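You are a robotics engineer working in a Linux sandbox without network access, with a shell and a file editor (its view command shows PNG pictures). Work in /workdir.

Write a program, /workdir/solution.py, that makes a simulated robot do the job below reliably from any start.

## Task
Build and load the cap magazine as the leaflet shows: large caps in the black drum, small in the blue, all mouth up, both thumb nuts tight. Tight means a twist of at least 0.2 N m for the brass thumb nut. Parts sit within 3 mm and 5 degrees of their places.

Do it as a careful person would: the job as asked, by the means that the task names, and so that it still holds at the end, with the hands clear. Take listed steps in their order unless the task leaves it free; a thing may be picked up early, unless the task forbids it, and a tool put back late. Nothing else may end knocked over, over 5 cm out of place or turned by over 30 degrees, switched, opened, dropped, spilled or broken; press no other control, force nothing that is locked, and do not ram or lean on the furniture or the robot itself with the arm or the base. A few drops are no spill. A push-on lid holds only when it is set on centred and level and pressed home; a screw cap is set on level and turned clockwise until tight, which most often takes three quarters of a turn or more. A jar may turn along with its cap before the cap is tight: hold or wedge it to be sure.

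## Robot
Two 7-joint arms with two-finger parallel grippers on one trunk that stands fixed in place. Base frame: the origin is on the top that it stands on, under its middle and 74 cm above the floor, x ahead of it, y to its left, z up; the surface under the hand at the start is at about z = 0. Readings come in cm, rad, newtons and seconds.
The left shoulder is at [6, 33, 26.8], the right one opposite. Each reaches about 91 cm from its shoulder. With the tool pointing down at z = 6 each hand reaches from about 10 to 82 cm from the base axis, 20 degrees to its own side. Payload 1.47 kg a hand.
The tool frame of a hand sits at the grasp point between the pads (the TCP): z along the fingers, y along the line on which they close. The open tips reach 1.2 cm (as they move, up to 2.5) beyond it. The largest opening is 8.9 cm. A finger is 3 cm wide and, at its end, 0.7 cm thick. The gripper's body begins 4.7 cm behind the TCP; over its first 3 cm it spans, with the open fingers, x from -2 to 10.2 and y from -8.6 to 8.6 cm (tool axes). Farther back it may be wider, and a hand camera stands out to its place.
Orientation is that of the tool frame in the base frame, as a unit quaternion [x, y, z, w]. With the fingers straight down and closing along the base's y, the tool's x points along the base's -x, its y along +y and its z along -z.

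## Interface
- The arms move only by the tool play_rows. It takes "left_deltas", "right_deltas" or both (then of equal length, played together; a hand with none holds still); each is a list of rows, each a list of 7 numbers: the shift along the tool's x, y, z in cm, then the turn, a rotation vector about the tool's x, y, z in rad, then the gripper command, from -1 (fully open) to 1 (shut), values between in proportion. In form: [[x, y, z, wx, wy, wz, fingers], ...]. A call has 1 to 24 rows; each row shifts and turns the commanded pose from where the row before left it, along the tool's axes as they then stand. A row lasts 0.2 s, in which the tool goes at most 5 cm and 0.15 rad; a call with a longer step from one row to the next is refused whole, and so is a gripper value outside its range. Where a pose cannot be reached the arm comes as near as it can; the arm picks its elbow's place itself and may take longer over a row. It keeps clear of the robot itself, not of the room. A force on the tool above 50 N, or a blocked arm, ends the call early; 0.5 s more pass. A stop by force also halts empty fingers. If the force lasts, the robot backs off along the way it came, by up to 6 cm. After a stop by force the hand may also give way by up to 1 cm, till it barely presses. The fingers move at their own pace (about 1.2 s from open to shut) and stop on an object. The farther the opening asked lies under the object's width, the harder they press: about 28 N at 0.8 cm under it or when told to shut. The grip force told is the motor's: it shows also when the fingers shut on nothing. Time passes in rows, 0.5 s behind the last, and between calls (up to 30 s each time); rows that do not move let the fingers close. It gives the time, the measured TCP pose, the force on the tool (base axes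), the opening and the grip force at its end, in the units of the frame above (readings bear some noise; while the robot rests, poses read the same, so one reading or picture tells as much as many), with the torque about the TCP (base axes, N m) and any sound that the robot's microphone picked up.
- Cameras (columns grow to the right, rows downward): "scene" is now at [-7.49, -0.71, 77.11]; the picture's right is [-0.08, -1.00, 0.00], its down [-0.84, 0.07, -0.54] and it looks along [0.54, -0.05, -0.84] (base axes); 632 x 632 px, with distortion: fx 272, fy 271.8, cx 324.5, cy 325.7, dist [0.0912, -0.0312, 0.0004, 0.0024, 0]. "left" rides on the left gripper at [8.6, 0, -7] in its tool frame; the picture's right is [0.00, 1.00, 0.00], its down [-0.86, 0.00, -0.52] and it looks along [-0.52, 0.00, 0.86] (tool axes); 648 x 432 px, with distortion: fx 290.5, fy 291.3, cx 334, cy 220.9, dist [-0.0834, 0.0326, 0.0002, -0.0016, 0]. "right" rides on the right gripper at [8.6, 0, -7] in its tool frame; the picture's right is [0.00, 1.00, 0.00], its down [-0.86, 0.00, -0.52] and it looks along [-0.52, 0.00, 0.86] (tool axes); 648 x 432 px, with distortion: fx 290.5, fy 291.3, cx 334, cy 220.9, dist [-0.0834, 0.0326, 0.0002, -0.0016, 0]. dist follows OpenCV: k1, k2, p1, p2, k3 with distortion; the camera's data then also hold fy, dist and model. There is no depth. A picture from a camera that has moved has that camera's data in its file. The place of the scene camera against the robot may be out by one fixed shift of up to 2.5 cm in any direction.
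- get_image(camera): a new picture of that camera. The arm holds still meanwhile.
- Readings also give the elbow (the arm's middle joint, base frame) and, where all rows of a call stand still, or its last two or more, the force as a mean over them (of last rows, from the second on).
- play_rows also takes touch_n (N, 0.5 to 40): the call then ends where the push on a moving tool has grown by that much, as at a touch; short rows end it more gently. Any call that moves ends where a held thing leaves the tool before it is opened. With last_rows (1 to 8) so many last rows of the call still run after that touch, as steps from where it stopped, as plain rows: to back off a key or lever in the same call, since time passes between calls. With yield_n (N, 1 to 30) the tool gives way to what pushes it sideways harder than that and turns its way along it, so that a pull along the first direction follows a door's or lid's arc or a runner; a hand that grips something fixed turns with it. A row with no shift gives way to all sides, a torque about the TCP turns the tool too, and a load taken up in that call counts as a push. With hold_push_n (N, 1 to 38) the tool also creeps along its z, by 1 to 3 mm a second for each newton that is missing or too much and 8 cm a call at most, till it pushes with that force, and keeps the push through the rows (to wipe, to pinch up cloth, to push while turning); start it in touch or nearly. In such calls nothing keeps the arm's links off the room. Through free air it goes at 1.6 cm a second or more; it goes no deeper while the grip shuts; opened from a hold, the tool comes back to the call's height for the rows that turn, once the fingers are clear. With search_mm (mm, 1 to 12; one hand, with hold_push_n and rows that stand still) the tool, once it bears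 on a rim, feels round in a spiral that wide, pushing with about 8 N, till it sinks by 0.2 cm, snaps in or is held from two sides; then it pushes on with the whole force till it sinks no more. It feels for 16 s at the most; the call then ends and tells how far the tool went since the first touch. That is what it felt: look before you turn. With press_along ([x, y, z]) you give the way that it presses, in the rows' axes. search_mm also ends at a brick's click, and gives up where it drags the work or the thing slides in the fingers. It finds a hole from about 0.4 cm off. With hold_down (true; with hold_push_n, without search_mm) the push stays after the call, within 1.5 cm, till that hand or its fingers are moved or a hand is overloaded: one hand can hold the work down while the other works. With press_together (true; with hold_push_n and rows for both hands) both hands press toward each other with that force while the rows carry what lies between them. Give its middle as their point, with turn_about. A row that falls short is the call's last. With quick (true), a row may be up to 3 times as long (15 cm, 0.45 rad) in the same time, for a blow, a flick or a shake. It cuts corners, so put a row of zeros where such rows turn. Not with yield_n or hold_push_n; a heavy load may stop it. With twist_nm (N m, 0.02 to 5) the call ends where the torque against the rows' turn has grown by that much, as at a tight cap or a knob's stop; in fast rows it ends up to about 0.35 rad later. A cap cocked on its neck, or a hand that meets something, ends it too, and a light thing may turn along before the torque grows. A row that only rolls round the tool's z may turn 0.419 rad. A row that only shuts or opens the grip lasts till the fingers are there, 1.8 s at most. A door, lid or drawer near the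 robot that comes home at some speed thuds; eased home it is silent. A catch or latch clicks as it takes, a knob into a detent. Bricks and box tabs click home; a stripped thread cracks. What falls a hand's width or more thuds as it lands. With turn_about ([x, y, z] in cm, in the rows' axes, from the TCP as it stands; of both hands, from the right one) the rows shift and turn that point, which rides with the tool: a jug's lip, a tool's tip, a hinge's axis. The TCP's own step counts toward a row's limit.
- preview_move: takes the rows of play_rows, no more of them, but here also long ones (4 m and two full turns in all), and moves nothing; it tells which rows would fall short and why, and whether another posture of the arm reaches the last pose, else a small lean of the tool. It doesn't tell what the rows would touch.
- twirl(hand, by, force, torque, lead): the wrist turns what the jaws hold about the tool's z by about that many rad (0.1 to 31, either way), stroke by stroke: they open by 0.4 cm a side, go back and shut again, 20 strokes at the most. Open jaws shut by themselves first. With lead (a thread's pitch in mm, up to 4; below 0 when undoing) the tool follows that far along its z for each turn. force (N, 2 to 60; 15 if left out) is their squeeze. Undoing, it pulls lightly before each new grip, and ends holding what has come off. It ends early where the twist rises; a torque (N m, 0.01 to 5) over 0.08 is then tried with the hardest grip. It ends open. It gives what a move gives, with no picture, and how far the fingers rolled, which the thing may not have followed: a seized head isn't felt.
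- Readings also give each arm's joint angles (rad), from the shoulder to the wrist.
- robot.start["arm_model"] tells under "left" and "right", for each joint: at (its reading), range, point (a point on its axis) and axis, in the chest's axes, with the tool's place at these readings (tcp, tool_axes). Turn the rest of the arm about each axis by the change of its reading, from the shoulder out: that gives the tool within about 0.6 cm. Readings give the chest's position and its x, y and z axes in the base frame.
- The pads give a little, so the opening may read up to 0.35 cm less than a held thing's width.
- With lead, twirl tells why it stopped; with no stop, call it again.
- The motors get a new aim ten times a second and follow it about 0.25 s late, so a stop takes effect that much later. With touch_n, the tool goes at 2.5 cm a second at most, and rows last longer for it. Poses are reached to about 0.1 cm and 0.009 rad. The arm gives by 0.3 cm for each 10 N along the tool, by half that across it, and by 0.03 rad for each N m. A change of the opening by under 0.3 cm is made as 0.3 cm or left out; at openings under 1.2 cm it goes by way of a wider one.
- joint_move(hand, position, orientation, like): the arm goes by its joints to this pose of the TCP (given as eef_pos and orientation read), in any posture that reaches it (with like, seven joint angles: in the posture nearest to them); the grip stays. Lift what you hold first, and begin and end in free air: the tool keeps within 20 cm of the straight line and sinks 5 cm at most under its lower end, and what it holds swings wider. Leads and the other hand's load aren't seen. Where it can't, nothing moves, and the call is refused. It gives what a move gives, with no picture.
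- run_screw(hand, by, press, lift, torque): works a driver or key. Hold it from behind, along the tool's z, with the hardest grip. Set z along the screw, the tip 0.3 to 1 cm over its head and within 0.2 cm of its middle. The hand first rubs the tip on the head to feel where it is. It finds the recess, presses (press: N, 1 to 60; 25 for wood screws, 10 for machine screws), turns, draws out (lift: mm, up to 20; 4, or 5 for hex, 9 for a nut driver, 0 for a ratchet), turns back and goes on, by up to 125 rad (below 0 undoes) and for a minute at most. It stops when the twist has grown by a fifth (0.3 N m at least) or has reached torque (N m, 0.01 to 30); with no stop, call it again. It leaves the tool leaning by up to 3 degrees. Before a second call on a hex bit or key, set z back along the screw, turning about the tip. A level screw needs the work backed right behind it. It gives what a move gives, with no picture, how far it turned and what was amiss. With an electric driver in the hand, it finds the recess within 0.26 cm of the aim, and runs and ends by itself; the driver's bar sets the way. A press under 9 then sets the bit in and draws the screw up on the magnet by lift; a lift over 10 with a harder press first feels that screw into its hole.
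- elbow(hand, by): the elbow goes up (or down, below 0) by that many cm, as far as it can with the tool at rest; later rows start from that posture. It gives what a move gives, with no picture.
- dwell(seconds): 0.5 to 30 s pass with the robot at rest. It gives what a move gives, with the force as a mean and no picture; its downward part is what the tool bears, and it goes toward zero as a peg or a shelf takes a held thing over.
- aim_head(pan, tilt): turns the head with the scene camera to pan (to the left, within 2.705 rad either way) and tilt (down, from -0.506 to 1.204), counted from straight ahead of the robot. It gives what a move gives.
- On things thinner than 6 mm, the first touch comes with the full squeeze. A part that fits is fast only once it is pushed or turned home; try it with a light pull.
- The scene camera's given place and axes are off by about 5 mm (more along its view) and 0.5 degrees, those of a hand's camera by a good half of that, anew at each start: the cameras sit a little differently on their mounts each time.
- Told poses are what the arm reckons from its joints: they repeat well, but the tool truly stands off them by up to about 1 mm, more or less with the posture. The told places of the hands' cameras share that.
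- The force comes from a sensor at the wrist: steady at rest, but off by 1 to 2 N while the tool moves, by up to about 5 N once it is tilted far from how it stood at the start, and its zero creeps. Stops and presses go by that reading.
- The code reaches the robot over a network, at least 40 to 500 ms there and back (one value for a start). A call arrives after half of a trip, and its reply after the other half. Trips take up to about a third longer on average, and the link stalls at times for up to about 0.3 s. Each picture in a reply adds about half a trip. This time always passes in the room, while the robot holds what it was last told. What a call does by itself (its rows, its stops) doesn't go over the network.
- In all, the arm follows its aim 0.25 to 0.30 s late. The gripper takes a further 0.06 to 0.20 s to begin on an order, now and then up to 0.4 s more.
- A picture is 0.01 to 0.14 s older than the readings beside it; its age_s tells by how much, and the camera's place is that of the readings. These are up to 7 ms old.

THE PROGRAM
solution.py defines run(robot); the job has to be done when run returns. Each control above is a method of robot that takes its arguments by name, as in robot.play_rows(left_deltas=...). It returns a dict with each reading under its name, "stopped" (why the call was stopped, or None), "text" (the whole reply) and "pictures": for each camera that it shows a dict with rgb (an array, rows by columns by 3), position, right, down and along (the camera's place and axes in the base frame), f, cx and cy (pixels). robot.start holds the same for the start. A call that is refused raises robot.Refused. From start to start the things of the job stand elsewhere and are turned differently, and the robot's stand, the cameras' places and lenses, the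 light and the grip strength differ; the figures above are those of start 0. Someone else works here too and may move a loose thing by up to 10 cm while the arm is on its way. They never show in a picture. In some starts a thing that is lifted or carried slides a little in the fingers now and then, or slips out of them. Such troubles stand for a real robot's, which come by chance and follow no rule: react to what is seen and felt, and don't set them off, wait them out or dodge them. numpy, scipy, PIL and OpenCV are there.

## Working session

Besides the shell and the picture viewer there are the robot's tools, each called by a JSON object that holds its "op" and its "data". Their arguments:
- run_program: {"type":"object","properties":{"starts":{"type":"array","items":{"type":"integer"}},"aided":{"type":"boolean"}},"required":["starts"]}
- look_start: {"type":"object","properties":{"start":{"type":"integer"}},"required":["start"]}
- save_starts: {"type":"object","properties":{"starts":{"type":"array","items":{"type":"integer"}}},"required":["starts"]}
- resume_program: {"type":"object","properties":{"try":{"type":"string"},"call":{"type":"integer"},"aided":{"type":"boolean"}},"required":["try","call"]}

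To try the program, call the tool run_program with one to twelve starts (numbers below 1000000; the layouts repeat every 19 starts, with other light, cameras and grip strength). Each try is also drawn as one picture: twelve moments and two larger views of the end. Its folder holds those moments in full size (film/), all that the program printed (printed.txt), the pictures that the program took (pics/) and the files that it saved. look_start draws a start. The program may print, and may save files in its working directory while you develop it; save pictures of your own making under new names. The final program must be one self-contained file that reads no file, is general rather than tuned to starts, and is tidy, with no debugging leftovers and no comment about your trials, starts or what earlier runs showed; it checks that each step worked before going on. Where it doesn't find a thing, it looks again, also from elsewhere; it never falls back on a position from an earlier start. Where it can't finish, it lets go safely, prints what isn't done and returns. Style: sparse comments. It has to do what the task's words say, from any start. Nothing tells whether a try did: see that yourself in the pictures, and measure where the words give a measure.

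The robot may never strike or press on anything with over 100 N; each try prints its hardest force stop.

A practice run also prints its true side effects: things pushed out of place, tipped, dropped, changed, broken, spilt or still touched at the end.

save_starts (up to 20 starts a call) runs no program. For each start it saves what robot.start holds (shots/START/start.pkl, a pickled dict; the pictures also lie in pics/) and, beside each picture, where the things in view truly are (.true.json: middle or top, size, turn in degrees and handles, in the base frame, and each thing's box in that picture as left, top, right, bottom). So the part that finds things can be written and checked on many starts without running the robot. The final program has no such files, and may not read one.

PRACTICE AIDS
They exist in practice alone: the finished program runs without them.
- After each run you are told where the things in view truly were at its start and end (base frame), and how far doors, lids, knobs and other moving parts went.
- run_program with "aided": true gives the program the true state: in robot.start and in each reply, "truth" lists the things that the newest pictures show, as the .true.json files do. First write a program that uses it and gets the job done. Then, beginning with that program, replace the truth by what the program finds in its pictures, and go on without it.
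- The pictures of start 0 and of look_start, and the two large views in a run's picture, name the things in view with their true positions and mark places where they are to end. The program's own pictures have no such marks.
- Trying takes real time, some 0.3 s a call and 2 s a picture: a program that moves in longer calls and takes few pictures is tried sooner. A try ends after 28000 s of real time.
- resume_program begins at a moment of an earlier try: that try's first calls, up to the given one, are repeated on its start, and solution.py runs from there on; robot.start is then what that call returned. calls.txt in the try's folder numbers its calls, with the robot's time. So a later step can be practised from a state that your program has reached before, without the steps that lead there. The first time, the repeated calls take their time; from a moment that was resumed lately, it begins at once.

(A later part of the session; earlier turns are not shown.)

```bash
cd /workdir; cat src/c_vision.py src/d_finding.py
```

```text
# Seeing.

def slides(reach, turn=0.0):
    """Ways in which a fit may shift and turn a thing that rests on a level surface."""
    return np.diag([reach, reach, 0, 0, 0, float(turn)])[[0, 1, 5] if turn else [0, 1]]


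class View:
    """A picture, freed of its distortion, with the pose of its camera."""

    def __init__(self, picture):
        self.focus = np.array([picture["f"], picture["fy"]], float)
        self.centre = np.array([picture["cx"], picture["cy"]], float)
        lens = np.diag([*self.focus, 1.0])
        lens[:2, 2] = self.centre
        self.size = picture["rgb"].shape[:2]
        maps = cv2.initUndistortRectifyMap(lens, np.array(picture["dist"], float), None, lens,
                                           self.size[::-1], cv2.CV_32FC1)
        rgb = cv2.remap(picture["rgb"], *maps, cv2.INTER_CUBIC, borderMode=cv2.BORDER_REPLICATE)
        self.colour = np.log(cv2.GaussianBlur(rgb.astype(np.float32), (0, 0), 0.6) + 8)
        axes = np.array([picture["right"], picture["down"], picture["along"]], float).T
        self.eye = self.told = frame(picture["position"], Rotation.from_matrix(axes).as_rotvec())
        self.open = np.zeros(self.size, np.float32)
        self.open[2:-2, 2:-2] = 1
        self.tints = self.redness = self.light = self.warmth = None

    def correct(self, offset, mount):
        self.eye = offset @ self.told @ mount

    def project(self, points):
        local = (points - place_of(self.eye)) @ self.eye[:3, :3]
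        return local[..., :2] / np.maximum(local[..., 2:], 0.5) * self.focus + self.centre

    def ground(self, pixels, height=0.0):
        """Where the rays through these pixels meet a level plane."""
        flat = (np.asarray(pixels, float) - self.centre) / self.focus
        rays = np.concatenate([flat, np.ones_like(flat[..., :1])], -1) @ self.eye[:3, :3].T
        return place_of(self.eye) + rays * (height - self.eye[2, 3]) / np.minimum(rays[..., 2:], -1e-3)

    def scale(self, point):
        """Pixels to the centimetre at a point."""
        return self.focus[0] / max(1.0, dot(point - place_of(self.eye), self.eye[:3, 2]))

    def sample(self, image, pixels):
        pixels = np.clip(pixels, -9, 9999).astype(np.float32)
        flat = pixels.reshape(-1, pixels.shape[-2], 2)
        return cv2.remap(image, flat, None, cv2.INTER_LINEAR).reshape(pixels.shape[:-1] + image.shape[2:])

    def shadow(self, cloud, grow=0):
        """The pixels that a convex cloud of points covers."""
        mask = np.zeros(self.size, np.uint8)
        cloud = cloud[(cloud - place_of(self.eye)) @ self.eye[:3, 2] > 0.5]
        if len(cloud) > 2:
            hull = cv2.convexHull(self.project(cloud).round().astype(np.int32))
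            cv2.fillConvexPoly(mask, hull, 1)
            if grow:
                cv2.polylines(mask, [hull], True, 1, 2 * grow)
        return mask > 0

    def hide(self, clouds, grow=2):
        for cloud in clouds:
            self.open[self.shadow(cloud, grow)] = 0

    @cached_property
    def orange(self):
        return ramp(self.colour[..., 0] - self.colour[..., 2], 0.3, 0.9)

    def well_open(self):
        return cv2.erode(self.open, np.ones((15, 15)))

    def grade(self):
        """Rates each pixel for each tint, with the table's colour as the reference."""
        warmth = self.colour[..., 0] - self.colour[..., 2]
        grid = np.mgrid[0:self.size[0]:4, 0:self.size[1]:4]
        spots = self.ground(np.stack(grid[::-1], -1))
        near = (spots[..., 0] > -5) & (spots[..., 0] < 85) & (abs(spots[..., 1]) < 50) & (self.open[::4, ::4] > 0)
        plain = (warmth[::4, ::4] < 0.05) & (self.colour[::4, ::4, 0] > np.log(65))
        chosen = near & plain if (near & plain).sum() > 200 else np.ones_like(near)
        bluer = chosen & (warmth[::4, ::4] <= np.percentile(warmth[::4, ::4][chosen], 70))
        red, green, blue = np.moveaxis(self.colour - np.median(self.colour[::4, ::4][bluer], axis=0), -1, 0)
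        warm = red - blue
        glare = cv2.dilate((warm > 0.45).astype(np.uint8), np.ones((7, 7))) * np.maximum(red - 0.1, 0)
        metal = ramp(warm + glare, 0.11, 0.56)
        yellow = ramp(green - blue - 0.6 * warm, -0.03, 0.03)
        self.redness, self.light, self.warmth = red - green, red, warm
        self.tints = {
            "metal": metal,
            "copper": metal * (1 - yellow),
            "brass": metal * yellow,
            "hollow": ramp(self.redness, 0.7, 1.1),
            "blue": ramp(-warm, 0.2, 0.5),
            "dark": ramp(2 * warm - blue, 0.55, 0.95) * (1 - ramp(warm, 0.3, 0.45)),
            "white": ramp(red + warm, 0.2, 0.5) * (1 - ramp(warm, 0.35, 0.5)),
            "table": (1 - ramp(abs(warm), 0.08, 0.2)) * (1 - ramp(abs(green), 0.5, 0.8)),
        }

    def discount(self, base):
        """Keeps as metal only what is not dark and, in the pixels where the base shows, paler than the base."""
        around = cv2.morphologyEx(cv2.medianBlur(self.redness, 5), cv2.MORPH_CLOSE, np.ones((41, 41)))
        keep = np.where(base, ramp(np.minimum(around, 0.95) - self.redness, 0.08, 0.28), 1).astype(np.float32)
        keep *= ramp(self.light, -0.9, -0.55)
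        for tint in ("metal", *METALS):
            self.tints[tint] = self.tints[tint] * keep
        self.tints["hollow"] = self.tints["hollow"] * ~base

    def contour(self, pose, outlines):
        """Points along the outlines as this view sees them, and their outward normals in the picture."""
        points, normals = [], []
        for cloud in outlines:
            pixels = self.project(carried(pose, cloud))
            ring = cv2.convexHull(pixels.astype(np.float32), returnPoints=False)[:, 0]
            ring = np.append(ring, ring[0])
            sides = np.diff(pixels[ring], axis=0)
            run = np.r_[0, np.cumsum(np.linalg.norm(sides, axis=1) + 1e-9)]
            at = np.linspace(0, run[-1], int(np.clip(4 * np.sqrt(run[-1]), 20, 120)), endpoint=False)
            points.append(np.stack([np.interp(at, run, axis) for axis in cloud[ring].T], -1))
            normals.append(unit(sides[np.searchsorted(run, at, "right") - 1])[:, ::-1] * (1, -1))
        return np.vstack(points), np.vstack(normals)

    def rate(self, poses, points, normals, image, gap):
        """How well poses put a contour on edges (0 to 1), and how much of it is in sight."""
        pixels = self.project(carried(poses, points))
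        inner, outer = pixels - gap * normals, pixels + gap * normals
        seen = self.sample(self.open, inner) * self.sample(self.open, outer)
        step = self.sample(image, inner) - self.sample(image, outer)
        if image.ndim == 3:
            step = np.linalg.norm(step, axis=-1)
            step = step / (step + 0.15)
        return (step * seen).sum(-1) / (seen.sum(-1) + 0.03 * len(points)), seen.mean(-1)

    def fit(self, pose, outlines, ways, image=None, gap=1.0):
        return fit_all({self: self.colour if image is None else image}, pose, outlines, ways, gap)

    def blobs(self, mask):
        """The outlines of a mask's patches, largest first."""
        found, _ = cv2.findContours((mask * self.open > 0.5).astype(np.uint8), cv2.RETR_EXTERNAL,
                                    cv2.CHAIN_APPROX_NONE)
        return sorted((c[:, 0] for c in found if len(c) > 8), key=cv2.contourArea, reverse=True)

    def footprint(self, blob, height):
        """Pose (long side along y) and side lengths of the rectangle around a patch."""
        corners = cv2.boxPoints(cv2.minAreaRect(self.ground(blob, height)[:, :2].astype(np.float32)))
        short, long = sorted((corners[1] - corners[0], corners[2] - corners[1]), key=np.linalg.norm)
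        pose = frame((*corners.mean(0), 0), np.arctan2(-long[0], long[1]) * UP)
        return pose, np.linalg.norm(short), np.linalg.norm(long)


def rate_all(images, pose, poses, outlines, gap):
    """The mean score and share in sight of poses near a given one, over several views with an image each."""
    return np.mean([view.rate(poses, *view.contour(pose, outlines), image, gap) for view, image in images.items()], 0)


def fit_all(images, pose, outlines, ways, gap=1.0):
    """Moves a shape along the ways given (base axes, about its middle) till it lies on the edges."""
    grid = np.array(list(itertools.product((0, -0.5, 0.5, -1, 1), repeat=len(ways))))
    middle = outlines[0].mean(0)
    size = np.linalg.norm(outlines[0] - middle, axis=1).max()
    while True:
        pivot = carried(pose, [middle])[0]
        reach = (np.linalg.norm(ways[:, :3], axis=1) + size * np.linalg.norm(ways[:, 3:], axis=1)).max()
        stride = 0.5 * reach * max(view.scale(pivot) for view in images)
        steps = grid @ ways
        poses = frame(pivot + steps[:, :3], steps[:, 3:]) @ frame(-pivot) @ pose
        scores, seen = rate_all(images, pose, poses, outlines, max(gap, 0.7 * stride))
        best = scores.argmax()
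        pose, ways = poses[best], ways * 0.5
        if stride < 0.3:
            return pose, float(scores[best]), float(seen[best])

def find_base(view):
    """The orange plate, or None. Which way round it lies is left open."""
    for blob in view.blobs(view.orange)[:6]:
        pose, short, long = view.footprint(blob, BASE_TOP)
        if 10 < short < 17 and 22 < long < 31:
            pose, score, _ = view.fit(pose, [BASE.body], slides(1.0, 0.06), view.orange)
            if score > 0.35:
                return pose
    return None


def find_leaflet(view, base):
    """The base turned so that its x points to the leaflet, and the middle of the leaflet's front foot."""
    face = [LEAFLET[LEAFLET[:, 0] < LEAFLET_LEAN / 2 + 0.1]]
    fits = []
    for bench in (base, base @ yawed(np.pi)):
        for ahead, aside in itertools.product((22, 28), (-8, 0, 8)):
            start = bench @ frame((ahead, aside, 0))
            pose, score, _ = view.fit(start, face, slides(4, 0.1), 1 - view.tints["table"], gap=1.5)
            fits.append((score, bench, pose))
    score, bench, pose = max(fits, key=lambda fit: fit[0])
    return (bench, pose) if score > 0.3 else None


def find_screws(view, bench, reach=0.3):
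    """Index and measured place of each of the base's screws that shows clearly."""
    found = []
    for index, screw in enumerate(SCREWS):
        pose, score, seen = view.fit(bench @ frame(screw), [SCREW], slides(reach), -view.colour[..., 0], gap=1.3)
        if score > 0.3 and seen > 0.9 and unit(place_of(view.eye) - place_of(pose))[2] > 0.55:
            found.append((index, place_of(pose)))
    return found


def calibrate(sights, bench):
    """Adjusts the base's pose, and each hand's offset and camera mount, to sights (hand, view, screw, pixel)."""
    hands = sorted({sight[0] for sight in sights})

    def unpack(x):
        fixes = {hand: (frame((*m[6:], 0)), frame(m[:3], m[3:6])) for hand, m in zip(hands, x[3:].reshape(-1, 8))}
        return bench @ frame((x[0], x[1], 0), x[2] * UP), fixes

    def errors(x):
        pose, fixes = unpack(x)
        out = [(x[3:].reshape(-1, 8) / (0.8, 0.8, 0.8, 0.015, 0.015, 0.015, 0.3, 0.3)).ravel()]
        for hand, view, index, pixel in sights:
            view.correct(*fixes[hand])
            out.append(view.project(carried(pose, SCREWS)[index]) - pixel)
        return np.concatenate(out)

    x = np.zeros(3 + 8 * len(hands))
    for loss in ("soft_l1", "cauchy"):
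        x = least_squares(errors, x, loss=loss, f_scale=0.7, x_scale="jac").x
    return (*unpack(x), np.median(abs(errors(x))))


def fit_cover(view, knob):
    """Turns the faint pane about its knob till its outline fits."""
    poses = knob @ yawed(np.arange(0, np.pi, 0.05))
    gap = max(1.5, 0.3 * view.scale(place_of(knob)))
    pose = max(poses, key=lambda p: view.rate(p, *view.contour(p, PANE[:1]), view.colour, gap)[0])
    return view.fit(pose, PANE, slides(0.4, 0.05))


def facing(view, pose):
    return dot(pose[:3, 2], unit(place_of(view.eye) - place_of(pose)))


def hollow_match(view, kind, pose):
    """From -1 to 1: whether a cap's deep red hollow shows where this pose has its mouth."""
    hollow, body = view.tints["hollow"], view.shadow(carried(pose, kind.body)) & (view.open > 0)
    mouth = view.shadow(carried(pose, kind.edges[1]), 1) & body & (facing(view, pose) > 0.1)

    def peak(area):
        return np.percentile(hollow[area], 88) if area.sum() > 5 else 0.0

    return (2 * peak(mouth) - 1) * ramp(facing(view, pose), 0.1, 0.5) - peak(body & ~mouth)


def fit_round(view, kinds, pixel, floor):
    """The cap or nut, upright or fallen over, that best explains a patch: score, share in sight, thing.

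    On the table the tint tells most; on top of other things it is patchy, and the edges decide.
    """
    def attempt(kind, pitch, heading=0.0):
        lift = kind.radius if pitch == np.pi / 2 else kind.height / 2
        start = frame(view.ground(pixel, floor + lift)) @ yawed(heading) @ pitched(pitch)
        ways = slides(0.4 * kind.radius, 0.35 * (pitch == np.pi / 2))
        pose, score, seen = view.fit(start @ frame((0, 0, -kind.height / 2)), [kind.body], ways,
                                     view.tints["metal"], gap=1.2)
        hollow = hollow_match(view, kind, pose) if kind in CAPS else -2.0 * (pitch > 0)
        merit = score - pitch * (0.035 + 0.08 * (1 - seen)) + hollow * (0.12 if hollow > 0 else 0.04)
        if floor:
            pose, merit = fit_level(view, kind, pose)
        return merit * (seen > 0.35), score, seen, Thing(kind, pose)

    fits = [attempt(kind, 0.0) for kind in kinds]
    if floor or max(fit[0] for fit in fits) < 0.76:
        fits += [attempt(kind, np.pi) for kind in kinds]
        fits += [attempt(kind, np.pi / 2, heading) for kind in kinds for heading in np.arange(6) * np.pi / 3]
    _, score, seen, thing = max(fits, key=lambda fit: fit[0])
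    if floor:
        score = max(fit[1] for fit in fits if fit[2] >= min(seen, 0.55))
    return score, seen, thing


def fit_flat(view, kind, pixel, floor):
    """A drum, a holder or the cover's knob fitted to a patch: score, share in sight, thing."""
    lift = 2.0 if kind is COVER else 1.0
    start = frame(view.ground(pixel, floor + lift) - lift * UP)
    ways = slides(0.4 * kind.radius, 0.4 * (kind is HOLDER))
    fits = [view.fit(start @ yawed(yaw), [kind.body], ways, view.tints[kind.tint], gap=1.2)
            for yaw in np.arange(4 if kind is HOLDER else 1) * np.pi / 4]
    pose, score, seen = max(fits, key=lambda fit: fit[1] * (fit[2] > 0.55))
    return score, seen, Thing(kind, pose)


def identify(view, kinds, pixel, depth, floor):
    """The thing on a floor that best explains a patch around a pixel, with depth pixels to the patch's edge."""
    spot = view.ground(pixel, floor + 1)
    size = depth / view.scale(spot)
    core = pixel + depth * box((-0.6, -0.3, 0, 0.3, 0.6), (-0.6, -0.3, 0, 0.3, 0.6), (0,))[:, :2]
    if kinds[0].tint in METALS:
        tint = max(METALS, key=lambda name: view.sample(view.tints[name], core).sum())
        kinds = [kind for kind in kinds if kind.tint == tint and 0.45 < size / kind.radius < 3]
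        bright = np.median(view.sample(view.warmth, core)) > 0.3 + 0.2 * (floor > 0)
        fits = [fit_round(view, kinds, pixel, floor)] if kinds and bright else []
    else:
        fits = [fit_flat(view, kind, pixel, floor) for kind in kinds if 0.35 < size / kind.radius < 1.5]
    score, seen, thing = max(fits, key=lambda fit: fit[0], default=(0, 0, None))
    if seen < 0.55 or score < (0.33 if floor else 0.42):
        return None
    rim = view.project(lathe((thing.kind.radius + 1.8, 0), at=thing.middle))
    if not floor and (view.sample(view.tints["table"], rim) * view.sample(view.open, rim)).mean() < 0.25:
        return None
    if thing.kind is COVER:
        thing.pose, outline, _ = fit_cover(view, thing.pose)
        if outline < 0.33:
            return None
    thing.quality = score * seen * min(1.0, view.scale(spot) / 14)
    return thing


def find_things(view, kinds, floor_under):
    """The things of these kinds in a view; floor_under gives a pixel's floor, or None to pass it over."""
    things = []
    for tint in ("metal", "blue", "dark", "white"):
        wanted = [kind for kind in kinds if kind.tint == tint or tint == "metal" and kind.tint in METALS]
        for blob in view.blobs(view.tints[tint]) if wanted else ():
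            spot = view.ground(blob.mean(0))
            if np.linalg.norm(spot - place_of(view.eye)) > 60 or cv2.contourArea(blob) < 0.4 * view.scale(spot) ** 2:
                continue
            patch = cv2.fillPoly(np.zeros(view.size, np.uint8), [blob], 1)
            for _ in range(3):
                depth = cv2.distanceTransform(np.pad(patch, 1), cv2.DIST_L2, 5)[1:-1, 1:-1]
                peak = np.array(np.unravel_index(depth.argmax(), depth.shape)[::-1], float)
                core = np.argwhere(depth > 0.8 * depth.max())[:, ::-1]
                pixel = core[np.linalg.norm(core - peak, axis=1) <= depth.max()].mean(0) if len(core) else peak
                floor = floor_under(pixel) if depth.max() > 2 else None
                thing = None if floor is None else identify(view, wanted, pixel, depth.max(), floor)
                if thing is None:
                    break
                things.append(thing)
                patch[view.shadow(carried(thing.pose, thing.kind.body), 2)] = 0
    return things


def fit_leaning(shades, kind, pose):
    """Fits a drum or the cover with any lean and turn, from a pose that has its body about right."""
    colours = {view: view.colour for view in shades}
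    shifts, turns = np.split(np.eye(6), 2)
    pose = fit_all(shades, pose, [kind.body], shifts * kind.radius ** 0.5 * 0.6, 1.5)[0]
    pivot, steps = carried(pose, [kind.body.mean(0)])[0], np.linspace(-0.6, 0.6, 9)
    leans = frame(pivot, box(steps, steps, (0,))) @ frame(-pivot)
    if kind is COVER:
        starts = pose @ yawed(np.arange(0, np.pi, 0.06))
        scores = np.array([rate_all(colours, start, leans @ start, PANE[:1], 4.0)[0] for start in starts])
        start, lean = np.unravel_index(scores.argmax(), scores.shape)
        pose = leans[lean] @ starts[start]
    else:
        for _ in range(2):
            pose = fit_all(shades, pose, [kind.body], np.vstack([0.6 * shifts, 0.4 * turns[:2]]), 1.5)[0]
        poses = pose @ yawed(np.linspace(0, kind.period, 15))
        pose = max(poses, key=lambda p: rate_all(colours, p, p, kind.edges[1:], 2.5)[0])
    for size in (2, 2, 1, 1, 0.5)[2 * (kind is COVER):]:
        for ways in (0.08 * turns, 0.3 * shifts):
            pose, score, seen = fit_all(colours, pose, kind.edges, size * ways)
    return pose, score * (seen > 0.5)


def find_leaning(views, kind, near):
    """A drum or the cover that has fallen near a place, onto whatever it may be, as several views show it."""
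    for view in views:
        view.grade()
    shades = {view: view.tints[kind.tint] for view in views}
    steps = np.arange(-15, 15, 0.6 if kind is COVER else 1.5)
    poses = frame(near + box(steps, steps, np.arange(0, 6.5, 1.5)))
    scores, seen = rate_all(shades, frame(near), poses, [kind.body], 0.7 * np.diff(steps)[0] * views[0].scale(near))
    scores, fits = scores * (seen > 0.55), []
    for _ in range(4 if kind is COVER else 1):
        start = poses[scores.argmax()]
        scores[apart(poses, start) < 2] = 0
        fits.append(fit_leaning(shades, kind, start))
    pose, score = max(fits, key=lambda fit: fit[1])
    return Thing(kind, pose, score)


def fit_level(view, kind, pose):
    """Fits a thing closely by sliding and turning it on what it rests on; gives its pose and score."""
    if kind in DRUMS:
        poses = pose @ yawed(np.linspace(-0.5, 0.5, 15) * kind.period)
        pose = max(poses, key=lambda p: view.rate(p, *view.contour(p, kind.edges[1:]), view.colour, 2.5)[0])
    side = facing(view, pose)
    edges = kind.edges if side > 0.3 else kind.edges[:1] + kind.under * int(side < -0.3)
    turn = 0.04 if kind.period else 0.12 * (abs(pose[2, 2]) < 0.5)
    pose, score, seen = view.fit(pose, edges, slides(0.2, turn))
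    return pose, score * (seen > 0.4)


def refine(view, thing):
    """A thing's pose and score after a close fit; a nut may turn out to stand the other way up."""
    poses = [thing.pose]
    if thing.kind is NUT and abs(thing.pose[2, 2]) > 0.5:
        flipped = thing.pose @ frame((0, 0, NUT.height)) @ pitched(np.pi)
        poses.append(view.fit(flipped, [NUT.body], slides(0.5), view.tints["metal"], gap=1.2)[0])
    return max((fit_level(view, thing.kind, pose) for pose in poses), key=lambda fit: fit[1])


def fit_held(view, kind, pose):
    """Where a thing sits between the pads, in which it may have slid or turned."""
    ways = np.array([(0, 0, 0.5, 0, 0, 0)] + [(0, 0, 0, 0, 0, 0.08)] * (kind.period > 0))
    found, score, _ = view.fit(pose, kind.edges, ways)
    before, _ = view.rate(pose, *view.contour(pose, kind.edges), view.colour, 1.0)
    return found if score > max(0.35, before + 0.1 * (kind in CAPS)) and found[2, 3] < pose[2, 3] + 0.2 else pose


def pocket_shift(view, seat):
    """How far a cap's pocket stands aside because its drum has turned on the post."""
    pose, score, _ = view.fit(seat.pose, [lathe((seat.kind.radius + 0.1, seat.mouth - seat.pose[2, 3]))], slides(0.2))
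    aside = seat.pose[:3, 1]
    return aside * dot(aside, place_of(pose) - place_of(seat.pose)) * (score > 0.6)


def fit_rim(view, seat):
    """A seated cap's shift and lean (x and y of each) by the bright ring of its rim, and the weight that this has."""
    radius, mouth = seat.kind.radius, place_of(seat.pose) + seat.kind.height * UP
    ring, red, level = lathe((0.87 * radius, 0), sides=48), np.exp(view.colour[..., 0]), np.eye(3)[:2]

    def pixels(x):
        return view.project(carried(frame(mouth + x[..., :2] @ level, cross(UP, x[..., 2:] @ level)), ring))

    steps, width = np.linspace(-0.4, 0.4, 17), max(1.3, 0.16 * radius * view.scale(mouth))
    shifts = np.array(list(itertools.product(steps, steps, (0,), (0,))))
    moves = np.array(list(itertools.product((0, -1, 1), repeat=4))) * (0.03, 0.03, 0.09, 0.09)
    best = np.zeros(4)
    for trials in (shifts, *np.multiply.outer(0.75 ** np.arange(12), moves)):
        across = unit(np.roll(pixels(best), -1, 0) - np.roll(pixels(best), 1, 0))[:, ::-1] * (width, -width)
        at = pixels(best + trials)
        ridge = 2 * view.sample(red, at) - view.sample(red, at + across) - view.sample(red, at - across)
        best = best + trials[ridge.mean(-1).argmax()]
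    slant = np.linalg.norm(unit(place_of(view.eye) - mouth)[:2])
    return best, (view.sample(view.open, pixels(best)).mean() > 0.97) * ramp(slant, 0.35, 0.7) * view.scale(mouth) ** 2


def stance(views, seat):
    """A seated cap's shift and lean as level vectors; zero if no view shows them."""
    fits, weights = map(np.array, zip(*[fit_rim(view, seat) for view in views]))
    return (weights @ fits / (weights.sum() + 1e-6)).reshape(2, 2) @ np.eye(3)[:2]


def gleams(view, kind, pose):
    """Whether the top of a cap or a nut in this pose shows as metal."""
    if view.tints is None:
        view.grade()
    ring = view.project(carried(pose, lathe((0.6 * kind.radius, kind.height))))
    return view.sample(view.tints["brass" if kind is NUT else "metal"], ring).mean() > 0.5


def sits(view, seat, within=0.35):
    """Whether a view shows a part in its seat."""
    kind = seat.kind
    if kind in CAPS:
        pose, score, seen = view.fit(seat.pose, [lathe((kind.radius, kind.height)), kind.edges[1]], slides(0.2))
        score *= seen > 0.6 and gleams(view, kind, pose)
    else:
        pose, score = fit_level(view, kind, seat.pose)
    turn = wrap(yaw_of(pose) - yaw_of(seat.pose), kind.period) if kind.period else 0.0
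    return score > kind.clear and apart(pose, seat.pose) < within and abs(turn) < 0.07
```

```bash
cd /workdir; cat src/e_arm.py src/f_table.py
```

```text
# The robot.

SHOULDERS = {"left": np.array([6.0, 33.0, 26.8]), "right": np.array([6.0, -33.0, 26.8])}
JOINT_LOW = np.array([-2.3, -1.25, -1.0, -0.5, -2.6, 0.3, -2.85])
JOINT_HIGH = np.array([2.9, 1.9, 1.0, 3.1, 2.6, 2.5, 2.85])
CAMERA = np.array([8.6, 0.0, -7.0])
OPEN = 8.8
PAD = 1.5
# Prisms: x, y, yaw, half x, half y, corner radius, bottom, top.
MAST = np.array([(0, 0, 0, 0, 0, 5.2, 0, 5.5), (-2, 0, 0, 8.8, 2, 0.9, 5, 11), (-1.5, 0, 0, 1, 0, 2.7, 5, 24),
                 (-5, 0, 0, 2, 0, 3, 24, 46), (-8, 0, 0, 2, 0, 3.5, 46, 70), (-8, 0, 0, 2, 3, 7, 68, 90)], float)
COLUMNS = np.array([(x, y, 0, 0, 0, *size) for x, y, _ in SHOULDERS.values()
                    for size in ((6.4, 0, 1.5), (5.3, 0, 17), (7.5, 17, 34))], float)
KEEP_OUT = np.vstack([MAST, COLUMNS, [(x + ahead, y, 0, 0, 0, 6.95, 3.05, 11)
                                      for x, y, _ in SHOULDERS.values() for ahead in (1.7, -3.2)]])


class Trouble(Exception):
    """A step went wrong in a way that another attempt may put right."""


class Refusal(Trouble):
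    """The robot would not do what was asked, and has not moved."""


def unhindered(stopped):
    if stopped:
        raise Trouble(stopped)


def hand_down(yaw=0.0, tilt=0.0):
    """Fingers down; the camera is toward the robot at yaw 0 and sinks as the tilt grows."""
    return yawed(yaw) @ pitched(np.pi - np.asarray(tilt, float))


def tip_length(width):
    return np.interp(width, (2.2, 3.1, 4.4, 6.7, 8.9), (2.51, 2.47, 2.35, 1.96, 1.22))


def finger_clouds(width):
    """Convex pieces of the gripper that its own camera sees, in the tool frame."""
    half, tip = width / 2, tip_length(width)
    clouds = [box((-2.1, 2.1), (-4.4, 4.4), (-4.9, -7))]
    for s in (-1, 1):
        clouds += [box((-PAD, PAD), (s * half, s * (half + 0.65)), (tip, tip - 4.3)),
                   box((-1, 1), (s * half, s * (half + 1.2)), (tip - 1.2, tip - 4.3)),
                   np.r_[box((-PAD, PAD), (s * half, s * (half + 1.6)), (tip - 3.9, tip - 5.3)),
                         box((-PAD, PAD), (s * 1.2, s * 3), (-6.5,))],
                   np.r_[box((-0.8, 0.8), (s * half, s * (half + 1.6)), (tip - 4.4,)),
                         box((-0.8, 0.8), (s * (0.75 * half + 5.1),), (-4.2 - 0.1 * width, -5.4))]]
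    return clouds


def hand_balls(width):
    """Points and balls (x, y, z, radius) that cover the hand, in the tool frame."""
    half, tip = width / 2, tip_length(width)
    side = [(x, y, tip - z, 0) for x, y, z in box(np.linspace(-PAD, PAD, 5), (half, half + 0.65), (0, 0.9))]
    side += [(x, y, tip - z, 0) for x, y, z in box((-PAD, PAD), (half, half + 0.65), (1.8, 2.8, 3.8))]
    side += [(x, half + 1.2, tip - z, 0) for x in (-1, 0, 1) for z in (1.1, 2.4)]
    side += [(x, half + 0.7, tip - 4.7, 1.0) for x in (-0.6, 0.6)]
    side += [(0, half + 2.3, -4.3, 1.1), (0, 0.75 * half + 4.1, -5.3, 1.1), (0, 2.3, -7, 2.4), (0, 1.2, -10.5, 3.2),
             (0, 1, -14, 3.8), (0, 4.6, -15, 1.6), (-1.1, 3.9, -5.5, 1), (1.1, 3.9, -5.5, 1), (-5.3, 1.3, -8.3, 0.4)]
    middle = [(0, 0, -7, 2.3), (9.4, 0, -8.3, 2.0), (6.3, 0, -11, 1.2), (-3.8, 0, -9.9, 2.0), (0, 0, -18, 4.2),
              (0, 0, -22.5, 4.6), (0, 0, -27, 5.0)]
    return np.array(side + [(x, -y, z, r) for x, y, z, r in side] + middle)


def posture(side, poses):
    """Joint angles with the elbow up, and their slack (below 0 if out of reach)."""
    shoulder, along = SHOULDERS[side], poses[..., :3, 2]
    upper, fore = np.hypot(5.25, 29.3), np.hypot(7.75, 34.25)
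    flange = place_of(poses) - 24.7 * along - shoulder
    crank = unit(cross(cross(UP, place_of(poses) - shoulder), -along))
    for _ in range(8):
        wrist = flange - 7.6 * crank
        span, out = np.linalg.norm(wrist, axis=-1), unit(wrist * (1, 1, 0))
        lean = np.arctan2(dot(wrist, out), wrist[..., 2])
        first = lean - np.arccos(np.clip((upper ** 2 + span ** 2 - fore ** 2) / (2 * upper * span), -1, 1))
        second = lean + np.arccos(np.clip((fore ** 2 + span ** 2 - upper ** 2) / (2 * fore * span), -1, 1))
        second = second + np.arctan2(7.75, 34.25)
        forearm = out * np.sin(second)[..., None] + UP * np.cos(second)[..., None]
        across = cross(UP, out)
        hinge = unit(cross(forearm, along))
        hinge = hinge * np.sign(dot(hinge, across))[..., None]
        crank = cross(along, hinge)

    def angle(a, b, axis):
        return np.arctan2(dot(cross(a, b), axis), dot(a, b))

    sign = -1 if side == "left" else 1
    lift = first - np.arctan2(5.25, 29.3)
    joints = np.stack([sign * np.arctan2(out[..., 1], out[..., 0]), lift, 0 * lift, second - lift,
                       sign * angle(across, hinge, forearm), angle(forearm, along, hinge),
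                       sign * angle(crank, poses[..., :3, 0], along)], -1)
    room = np.minimum(upper + fore - 0.8 - span, dot(flange, out) - 10)
    room = np.where(np.linalg.norm(flange - 7.6 * crank - wrist, axis=-1) < 0.2, room, -1)
    return joints, np.minimum(room / 4, np.minimum(joints - JOINT_LOW, JOINT_HIGH - joints).min(-1) / 0.3)


def placed_balls(poses, balls):
    centres = carried(poses, balls[:, :3])
    return np.concatenate([centres, np.broadcast_to(balls[:, 3:], centres.shape[:-1] + (1,))], -1)


def clearance(balls, prisms, within=5.0):
    """Least gap between each set of balls and any of the prisms, as far as it is within a distance."""
    sets = balls.reshape(-1, *balls.shape[-2:])
    low = (sets[..., :3] - sets[..., 3:]).min(0, initial=np.inf)[:, None] - within
    high = (sets[..., :3] + sets[..., 3:]).max(0, initial=-np.inf)[:, None] + within
    reach = (np.hypot(prisms[:, 3], prisms[:, 4]) + prisms[:, 5])[:, None]
    near = (low < np.c_[prisms[:, :2] + reach, prisms[:, 7]]) & (high > np.c_[prisms[:, :2] - reach, prisms[:, 6]])
    ball, prism = np.nonzero(near.all(-1))
    x, y, yaw, half_x, half_y, corner, bottom, top = prisms[prism].astype(np.float32).T
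    at_x, at_y, at_z, radius = np.moveaxis(balls.astype(np.float32), -1, 0)[..., ball]
    dx, dy = at_x - x, at_y - y
    u, v = abs(dx * np.cos(yaw) + dy * np.sin(yaw)) - half_x, abs(dy * np.cos(yaw) - dx * np.sin(yaw)) - half_y

    def outside(a, b):
        return np.hypot(np.maximum(a, 0), np.maximum(b, 0)) + np.minimum(np.maximum(a, b), 0)

    return (outside(outside(u, v) - corner, np.maximum(at_z - top, bottom - at_z)) - radius).min(-1, initial=within)


def beside(spots, prisms):
    """The distance over the table from each spot to the nearest of the prisms."""
    flat = np.array(prisms, float).reshape(-1, 8) * (1, 1, 1, 1, 1, 1, 0, 0) + (0, 0, 0, 0, 0, 0, -99, 99)
    return clearance(np.insert(spots, 3, 0, axis=-1)[..., None, :], flat, 99.0)


def backed(poses, height):
    """Tool poses drawn back by a height: straight up, but along the tool where the robot's body is near."""
    slant = poses[..., :3, 2] * (1, 1, 0) / poses[..., 2:3, 2] * (beside(place_of(poses), KEEP_OUT) < 5)[..., None]
    return frame(np.asarray(height)[..., None] * (UP + slant)) @ poses


def line(start, end, stride, spin=None):
    """Evenly spaced poses after start up to end; spin is the turn about the vertical, which may be the long way."""
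    spin = wrap(yaw_of(end) - yaw_of(start)) if spin is None else spin
    rest = turn_of(np.linalg.inv(start) @ yawed(-spin) @ end)
    shift = place_of(end) - place_of(start)
    count = max(np.linalg.norm(shift) / stride, (abs(spin) + np.linalg.norm(rest)) / min(0.14, 0.04 * stride + 0.01))
    share = np.linspace(0, 1, int(count) + 2)[1:]
    poses = yawed(share * spin) @ start @ frame(turn=np.outer(share, rest))
    poses[:, :3, 3] = place_of(start) + np.outer(share, shift)
    return poses


class Arm:
    def __init__(self, robot, side, readings):
        self.robot, self.side, self.readings = robot, side, readings
        self.model = {key: np.array(value, float) for key, value in robot.start["arm_model"][side].items()}
        self.tool = frame(self.model["tcp"], Rotation.from_matrix(self.model["tool_axes"].T).as_rotvec())
        self.offset = self.mount = np.eye(4)
        self.opening = OPEN

    @property
    def pose(self):
        turn = Rotation.from_quat(self.readings[self.side + "_orientation"]).as_rotvec()
        return self.offset @ frame(self.readings[self.side + "_eef_pos"], turn)

    @property
    def width(self):
        return self.readings[self.side + "_width"]

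    @property
    def joints(self):
        return np.array(self.readings[self.side + "_joint angles"])

    @property
    def holds(self):
        return self.width > self.opening + 0.35

    def call(self, control, **arguments):
        try:
            reply = getattr(self.robot, control)(**arguments)
        except self.robot.Refused as refusal:
            raise Refusal(f"{control} was refused: {refusal}") from refusal
        self.readings.update(reply)
        return reply.get("stopped") or next((key for key in reply if "out of reach" in key), None)

    def rows(self, poses):
        steps = np.linalg.inv(np.concatenate([[self.pose], poses[:-1]])) @ poses
        fingers = np.clip(1 - (self.opening + 0.04) / 4.44, -1, 1)
        return np.c_[place_of(steps), turn_of(steps), np.full(len(steps), fingers)].round(6).tolist()

    def follow(self, poses, **options):
        """Plays rows through the poses; gives the reason if that was stopped."""
        rows = self.rows(poses)
        for first in range(0, len(rows), 24):
            stopped = self.call("play_rows", **{self.side + "_deltas": rows[first:first + 24]}, **options)
            if stopped:
                return stopped
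        return None

    def reaches(self, goal):
        """Whether the robot will let the tool go straight to a pose."""
        preview = self.robot.preview_move(**{self.side + "_deltas": self.rows(goal[None])})
        return "fall short" not in preview["text"]

    def slide(self, goal, stride=3.0, **options):
        return self.follow(line(self.pose, goal, stride), **options)

    def lower(self, goal, stride, **options):
        """Comes down to a pose; gives the height by which it stays short."""
        drop = self.pose[2, 3] - goal[2, 3]
        self.follow(backed(goal, np.linspace(drop, 0, int(abs(drop) / stride) + 2)[1:]), **options)
        return self.pose[2, 3] - goal[2, 3]

    def feel(self, width_mm, force):
        down = -self.pose[2, :3]
        self.follow(self.pose[None], hold_push_n=force, search_mm=width_mm, press_along=down.tolist())

    def open(self, opening):
        if abs(opening - self.width) > 0.3:
            self.grip(opening)
        self.opening = opening

    def grip(self, opening):
        self.opening = opening
        self.follow(self.pose[None])

    def swing(self, goal):
        return self.call("joint_move", hand=self.side, position=(place_of(goal) - place_of(self.offset)).tolist(),
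                         orientation=Rotation.from_matrix(goal[:3, :3]).as_quat().tolist(),
                         like=posture(self.side, goal)[0].tolist())

    def chain(self, joints):
        """For joint angles: a point on each joint's axis, the axes, and the tool's pose."""
        points, axes = self.model["point"], self.model["axis"]
        links = frame(points, (joints - self.model["at"])[..., None] * axes) @ frame(-points)
        moved = frame(SHOULDERS[self.side] * UP)
        for k in range(7):
            moved = links[..., k, :, :] = moved @ links[..., k, :, :]
        return carried(links, points[:, None])[..., 0, :], dot(links[..., :3, :3], axes[:, None]), moved @ self.tool

    def track(self, joints, poses):
        """The joint angles that rows through these poses bring about, or None if the arm can't follow."""
        path = []
        for pose in poses:
            for _ in range(2):
                points, axes, tool = self.chain(joints)
                error = np.r_[(place_of(pose) - place_of(tool)) / 100, turn_of(pose @ np.linalg.inv(tool))]
                lever = np.c_[cross(axes, place_of(tool) - points) / 100, axes]
                joints = joints + lever @ np.linalg.solve(lever.T @ lever + 1e-5 * np.eye(6), error)
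            if abs(error).max() > 0.004 or (abs(joints - self.model["range"].T) < 0.08).any():
                return None
            path.append(joints)

    def drift(self, joints, pose):
        """How far the upper arm has strayed from its usual posture."""
        return abs(joints - posture(self.side, pose)[0])[:3].max()

    def arc(self, joints, goal):
        """The joint angles along a swing to a pose, or None if that would stray too far to be allowed."""
        end, slack = posture(self.side, goal)
        path = np.linspace(joints, end, int(abs(end - joints).max() / 0.04) + 12)
        places = place_of(self.chain(path)[2])
        sag = places[[0, -1], 2].min() - places[:, 2].min()
        bulge = np.linalg.norm(places - np.linspace(places[0], places[-1], len(path)), axis=1).max()
        return path if slack > 0 and sag < 3.5 and bulge < 17 else None

    def balls(self, joints, width, load=()):
        """Balls that cover the arm, its hand and the points of a load."""
        points, axes, tool = self.chain(joints)
        upper, elbow, wrist = np.moveaxis(points, -2, 0)[2:5]
        outer, back, aside = np.moveaxis(axes, -2, 0)[3:6] * np.sign(SHOULDERS[self.side][1])
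        links = [(upper, 5.5), (elbow, 5.5), (elbow + 6.3 * outer, 5.3), (wrist + 27 * back, 6),
                 (wrist + 27 * back + 6 * outer, 5.3), (wrist + 18 * back, 5), (wrist + 9 * back + 4 * aside, 5.3),
                 (wrist + 6 * aside, 5), (wrist, 5.8)]
        links = np.stack([np.insert(centre, 3, radius, axis=-1) for centre, radius in links], -2)
        hand = np.vstack([hand_balls(width), np.insert(np.reshape(load, (-1, 3)), 3, 0, axis=1)])
        return np.concatenate([placed_balls(tool, hand), links], -2)

    def prisms(self, pose):
        """The arm in a pose, as an obstacle to the other one."""
        balls = [*self.balls(posture(self.side, pose)[0], OPEN), (*SHOULDERS[self.side], 7.5)]
        return np.array([(x, y, 0, 0, 0, r + 6, z - r - 3, z + r + 3) for x, y, z, r in balls if r > 1.5])

    def look(self):
        """A picture from the hand's camera, taken once the arm has come to rest."""
        for _ in range(3):
            before = place_of(self.pose)
            self.call("get_image", camera=self.side)
            if np.linalg.norm(place_of(self.pose) - before) < 0.22:
                break
        view = View(self.readings["pictures"][self.side])
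        view.correct(self.offset, self.mount)
        view.hide([carried(self.pose, cloud) for cloud in finger_clouds(self.width)])
        return view


# What is known about the table.

WALL = 47.0


def prisms_of(kind, pose):
    x, y, z = place_of(pose)
    if pose[2, 2] > 0.999:
        return [(x, y, yaw_of(pose), *solid[:3], -1, z + solid[3]) for solid in kind.solids]
    body = carried(pose, np.vstack([kind.body, kind.shell]))
    (x, y), sides, angle = cv2.minAreaRect(body[:, :2].astype(np.float32))
    corner = min(sides) / 4
    return [(x, y, np.radians(angle), *(np.divide(sides, 2) - corner), corner, -1, body[:, 2].max())]


class Table:
    def __init__(self, bench, leaflet):
        self.bench = bench
        self.leaflet = np.linalg.inv(bench) @ leaflet
        self.loose, self.seats = [], []
        self.spots = carried(bench, box(np.arange(-40, 45, 3.0), np.arange(-62, 63, 3.0), (0,)))
        self.bare = np.zeros(len(self.spots), bool)
        self.unseen = np.ones(len(self.spots), bool)

    @property
    def posts(self):
        return self.bench @ frame(box((0,), (-POST_OFFSET, POST_OFFSET), (0,)))

    def lay_out(self, blue_end):
        """Works out the places of all parts, in the leaflet's order."""
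        posts = self.posts[::int(blue_end)]
        self.seats = [Seat(kind, raised(post, BASE_TOP)) for kind, post in zip(DRUMS, posts)]
        for kind, floor, post in zip(CAPS, POCKET_FLOORS, posts):
            pockets = sorted(raised(post @ POCKETS, floor), key=lambda pocket: apart(pocket, self.bench).round(1))
            self.seats += [Seat(kind, pocket, mouth=BASE_TOP + DISC_TOP) for pocket in pockets]
        self.seats += [Seat(COVER, raised(self.bench, POST_TOP)), *[Seat(NUT, raised(p, NUT_FOOT)) for p in posts]]

    @property
    def mounted(self):
        return [seat for seat in self.seats if seat.filled]

    @property
    def covered(self):
        return any(seat.kind is COVER for seat in self.mounted)

    def like(self, kind):
        return [thing for thing in self.loose if thing.kind is kind]

    def missing(self, kinds, counts=lambda thing: True):
        things = [*filter(counts, self.loose), *self.mounted]
        return [kind for kind in kinds if sum(t.kind is kind for t in things) < kind.count]

    def furniture(self):
        def prism(pose, *size):
            return (*place_of(pose)[:2], yaw_of(pose), *size)

        found = [*prisms_of(BASE, self.bench), prism(self.bench @ frame((WALL + 50, 0, 0)), 50, 200, 0, -1, 200)]
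        for post in self.posts:
            found += [prism(post, 0, 0, 0.8, -1, POST_TOP), prism(post, 0, 0, 0.45, -1, STUD_TOP)]
        for share in np.arange(8) / 8:
            front = share * LEAFLET_LEAN
            step = self.bench @ self.leaflet @ frame(((front + LEAFLET_DEPTH) / 2, 0, 0))
            found.append(prism(step, (LEAFLET_DEPTH - front) / 2, 21.5, 0.7, -1, (share + 0.15) * LEAFLET_TOP))
        return np.array(found)

    def obstacles(self, without=None):
        things = [t for t in self.loose + self.mounted if t is not without]
        return np.vstack([self.furniture(), KEEP_OUT, *[prisms_of(t.kind, t.pose) for t in things]])

    def ledges(self):
        """The flat tops on which a dropped part may come to lie, highest first."""
        flat = [Thing(BASE, self.bench), *[t for t in self.loose + self.mounted if t.kind.period and t.upright]]
        return sorted((prisms_of(t.kind, t.pose)[0] for t in flat), key=lambda prism: -prism[-1])

    def floor_under(self, view, pixel):
        for ledge in self.ledges():
            if beside(view.ground(pixel, ledge[-1] + 0.7), ledge) < 0.1:
                return ledge[-1]
        return None

    def absorb(self, view):
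        """Brings the list of loose things up to date from a view."""
        view.hide([carried(self.bench @ self.leaflet, LEAFLET * (1, 1.03, 1.05))])
        metal = view.open * cv2.dilate(np.float32(view.orange > 0.3), np.ones((15, 15)))
        view.hide([slab(hx + r - 0.3, hy + r - 0.3, r - 0.3, *np.linspace(low, high, 4)) + (x, y, 0)
                   for x, y, _, hx, hy, r, low, high in np.vstack([MAST[:4], COLUMNS])])
        view.open = np.maximum(view.open, metal)
        exposed = (NUT,) if self.covered else CAPS
        view.hide([carried(seat.pose, seat.kind.body) for seat in self.mounted if seat.kind in exposed])
        whole, base = view.open.copy(), carried(self.bench, BASE.body)
        view.hide([base, *[carried(seat.pose, seat.kind.edges[0]) for seat in self.mounted]])
        view.grade()
        found = find_things(view, LOOSE, lambda pixel: 0.0)
        ledges = self.ledges()
        self.merge(view, [t for t in found if t.kind.period or beside(t.middle, ledges) > 0])
        self.note_seen(view)
        view.open = whole
        self.find_strays(view, view.shadow(base, 2))
        view.open = whole

    def find_strays(self, view, base):
        """Looks for the parts that are not on the table on top of the magazine and of other things."""
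        kinds = self.missing({seat.kind: None for seat in self.seats}, lambda thing: thing.on_table)
        if not kinds:
            return
        view.open = view.open.copy()
        for seat in self.seats:
            if seat.kind in kinds and seat.kind in CAPS and not seat.filled and sits(view, seat):
                seat.filled = True
                view.hide([carried(seat.pose, seat.kind.body)])
                self.loose = [thing for thing in self.loose if not self.same_place(thing, seat)]
            if seat.kind in kinds and seat.kind is NUT and not seat.filled:
                perched = Thing(NUT, raised(seat.pose, NUT_RUN))
                if gleams(view, NUT, perched.pose) and sits(view, perched):
                    view.hide([carried(perched.pose, NUT.body)])
                    self.merge(view, [perched])
            if seat.filled and seat.kind in DRUMS:
                base &= ~view.shadow(carried(seat.pose, seat.kind.body * (0.97, 0.97, 1)))
            if seat.filled and seat.kind.period:
                view.tints[seat.kind.tint][view.shadow(carried(seat.pose, seat.kind.body), 3)] = 0
        view.discount(base)
        if self.covered:
            view.tints["metal"] = view.tints["brass"]
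        else:
            view.hide([carried(post, POST) for post in self.posts])
        view.hide([carried(t.pose, t.kind.body) for t in self.loose if t.on_table and not t.kind.period])
        self.merge(view, find_things(view, kinds, lambda pixel: self.floor_under(view, pixel)))

    def merge(self, view, found):
        for old in list(self.loose):
            rivals = [new for new in found if self.same_place(old, new)]
            if rivals:
                new = max(rivals, key=lambda thing: thing.quality)
                moved = np.linalg.norm(old.middle - new.middle) > 0.8 and new.quality > 0.45
                if new.quality > 0.85 * old.quality or moved:
                    new.disturbed = old.disturbed or moved
                    self.loose.remove(old)
                else:
                    found = [thing for thing in found if thing is not new]
            elif self.is_gone(view, old):
                self.forget(old)
        self.loose += found

    def note_seen(self, view):
        pixels = view.project(self.spots)
        sharp = np.linalg.norm(self.spots - place_of(view.eye), axis=1) < 50
        sharp &= (self.spots - place_of(view.eye)) @ view.eye[:3, 2] > 1
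        clear = view.well_open()
        self.unseen &= ~(sharp & (view.sample(clear, pixels) > 0.9))
        self.bare |= sharp & (view.sample(clear * view.tints["table"], pixels) > 0.6)

    @staticmethod
    def same_place(a, b):
        gap = np.linalg.norm((a.middle - b.middle)[:2])
        if a.kind is b.kind:
            return gap < 1.2 * a.kind.solids[0][2] + a.kind.solids[0][3] / 4 + 2 * a.kind.solids[0][0]
        return gap < (1.1 if a.kind.period or b.kind.period else 0.9 * (a.kind.radius + b.kind.radius))

    @staticmethod
    def is_gone(view, thing):
        ray = thing.middle - place_of(view.eye)
        if np.linalg.norm(ray) > 50 or ray @ view.eye[:3, 2] < 3:
            return False
        area = view.shadow(carried(thing.pose, thing.kind.body)) & (view.well_open() > 0)
        if area.sum() < 1.5 * (thing.kind.radius * view.scale(thing.middle)) ** 2:
            return False
        return view.tints[thing.kind.tint][area].mean() < 0.3

    def doubt(self, place, reach):
        """Has the table around a place looked at again."""
        self.unseen |= np.linalg.norm((self.spots - place)[:, :2], axis=1) < reach

    def forget(self, thing):
        if thing in self.loose:
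            self.loose.remove(thing)
        self.doubt(thing.middle, 14)
```

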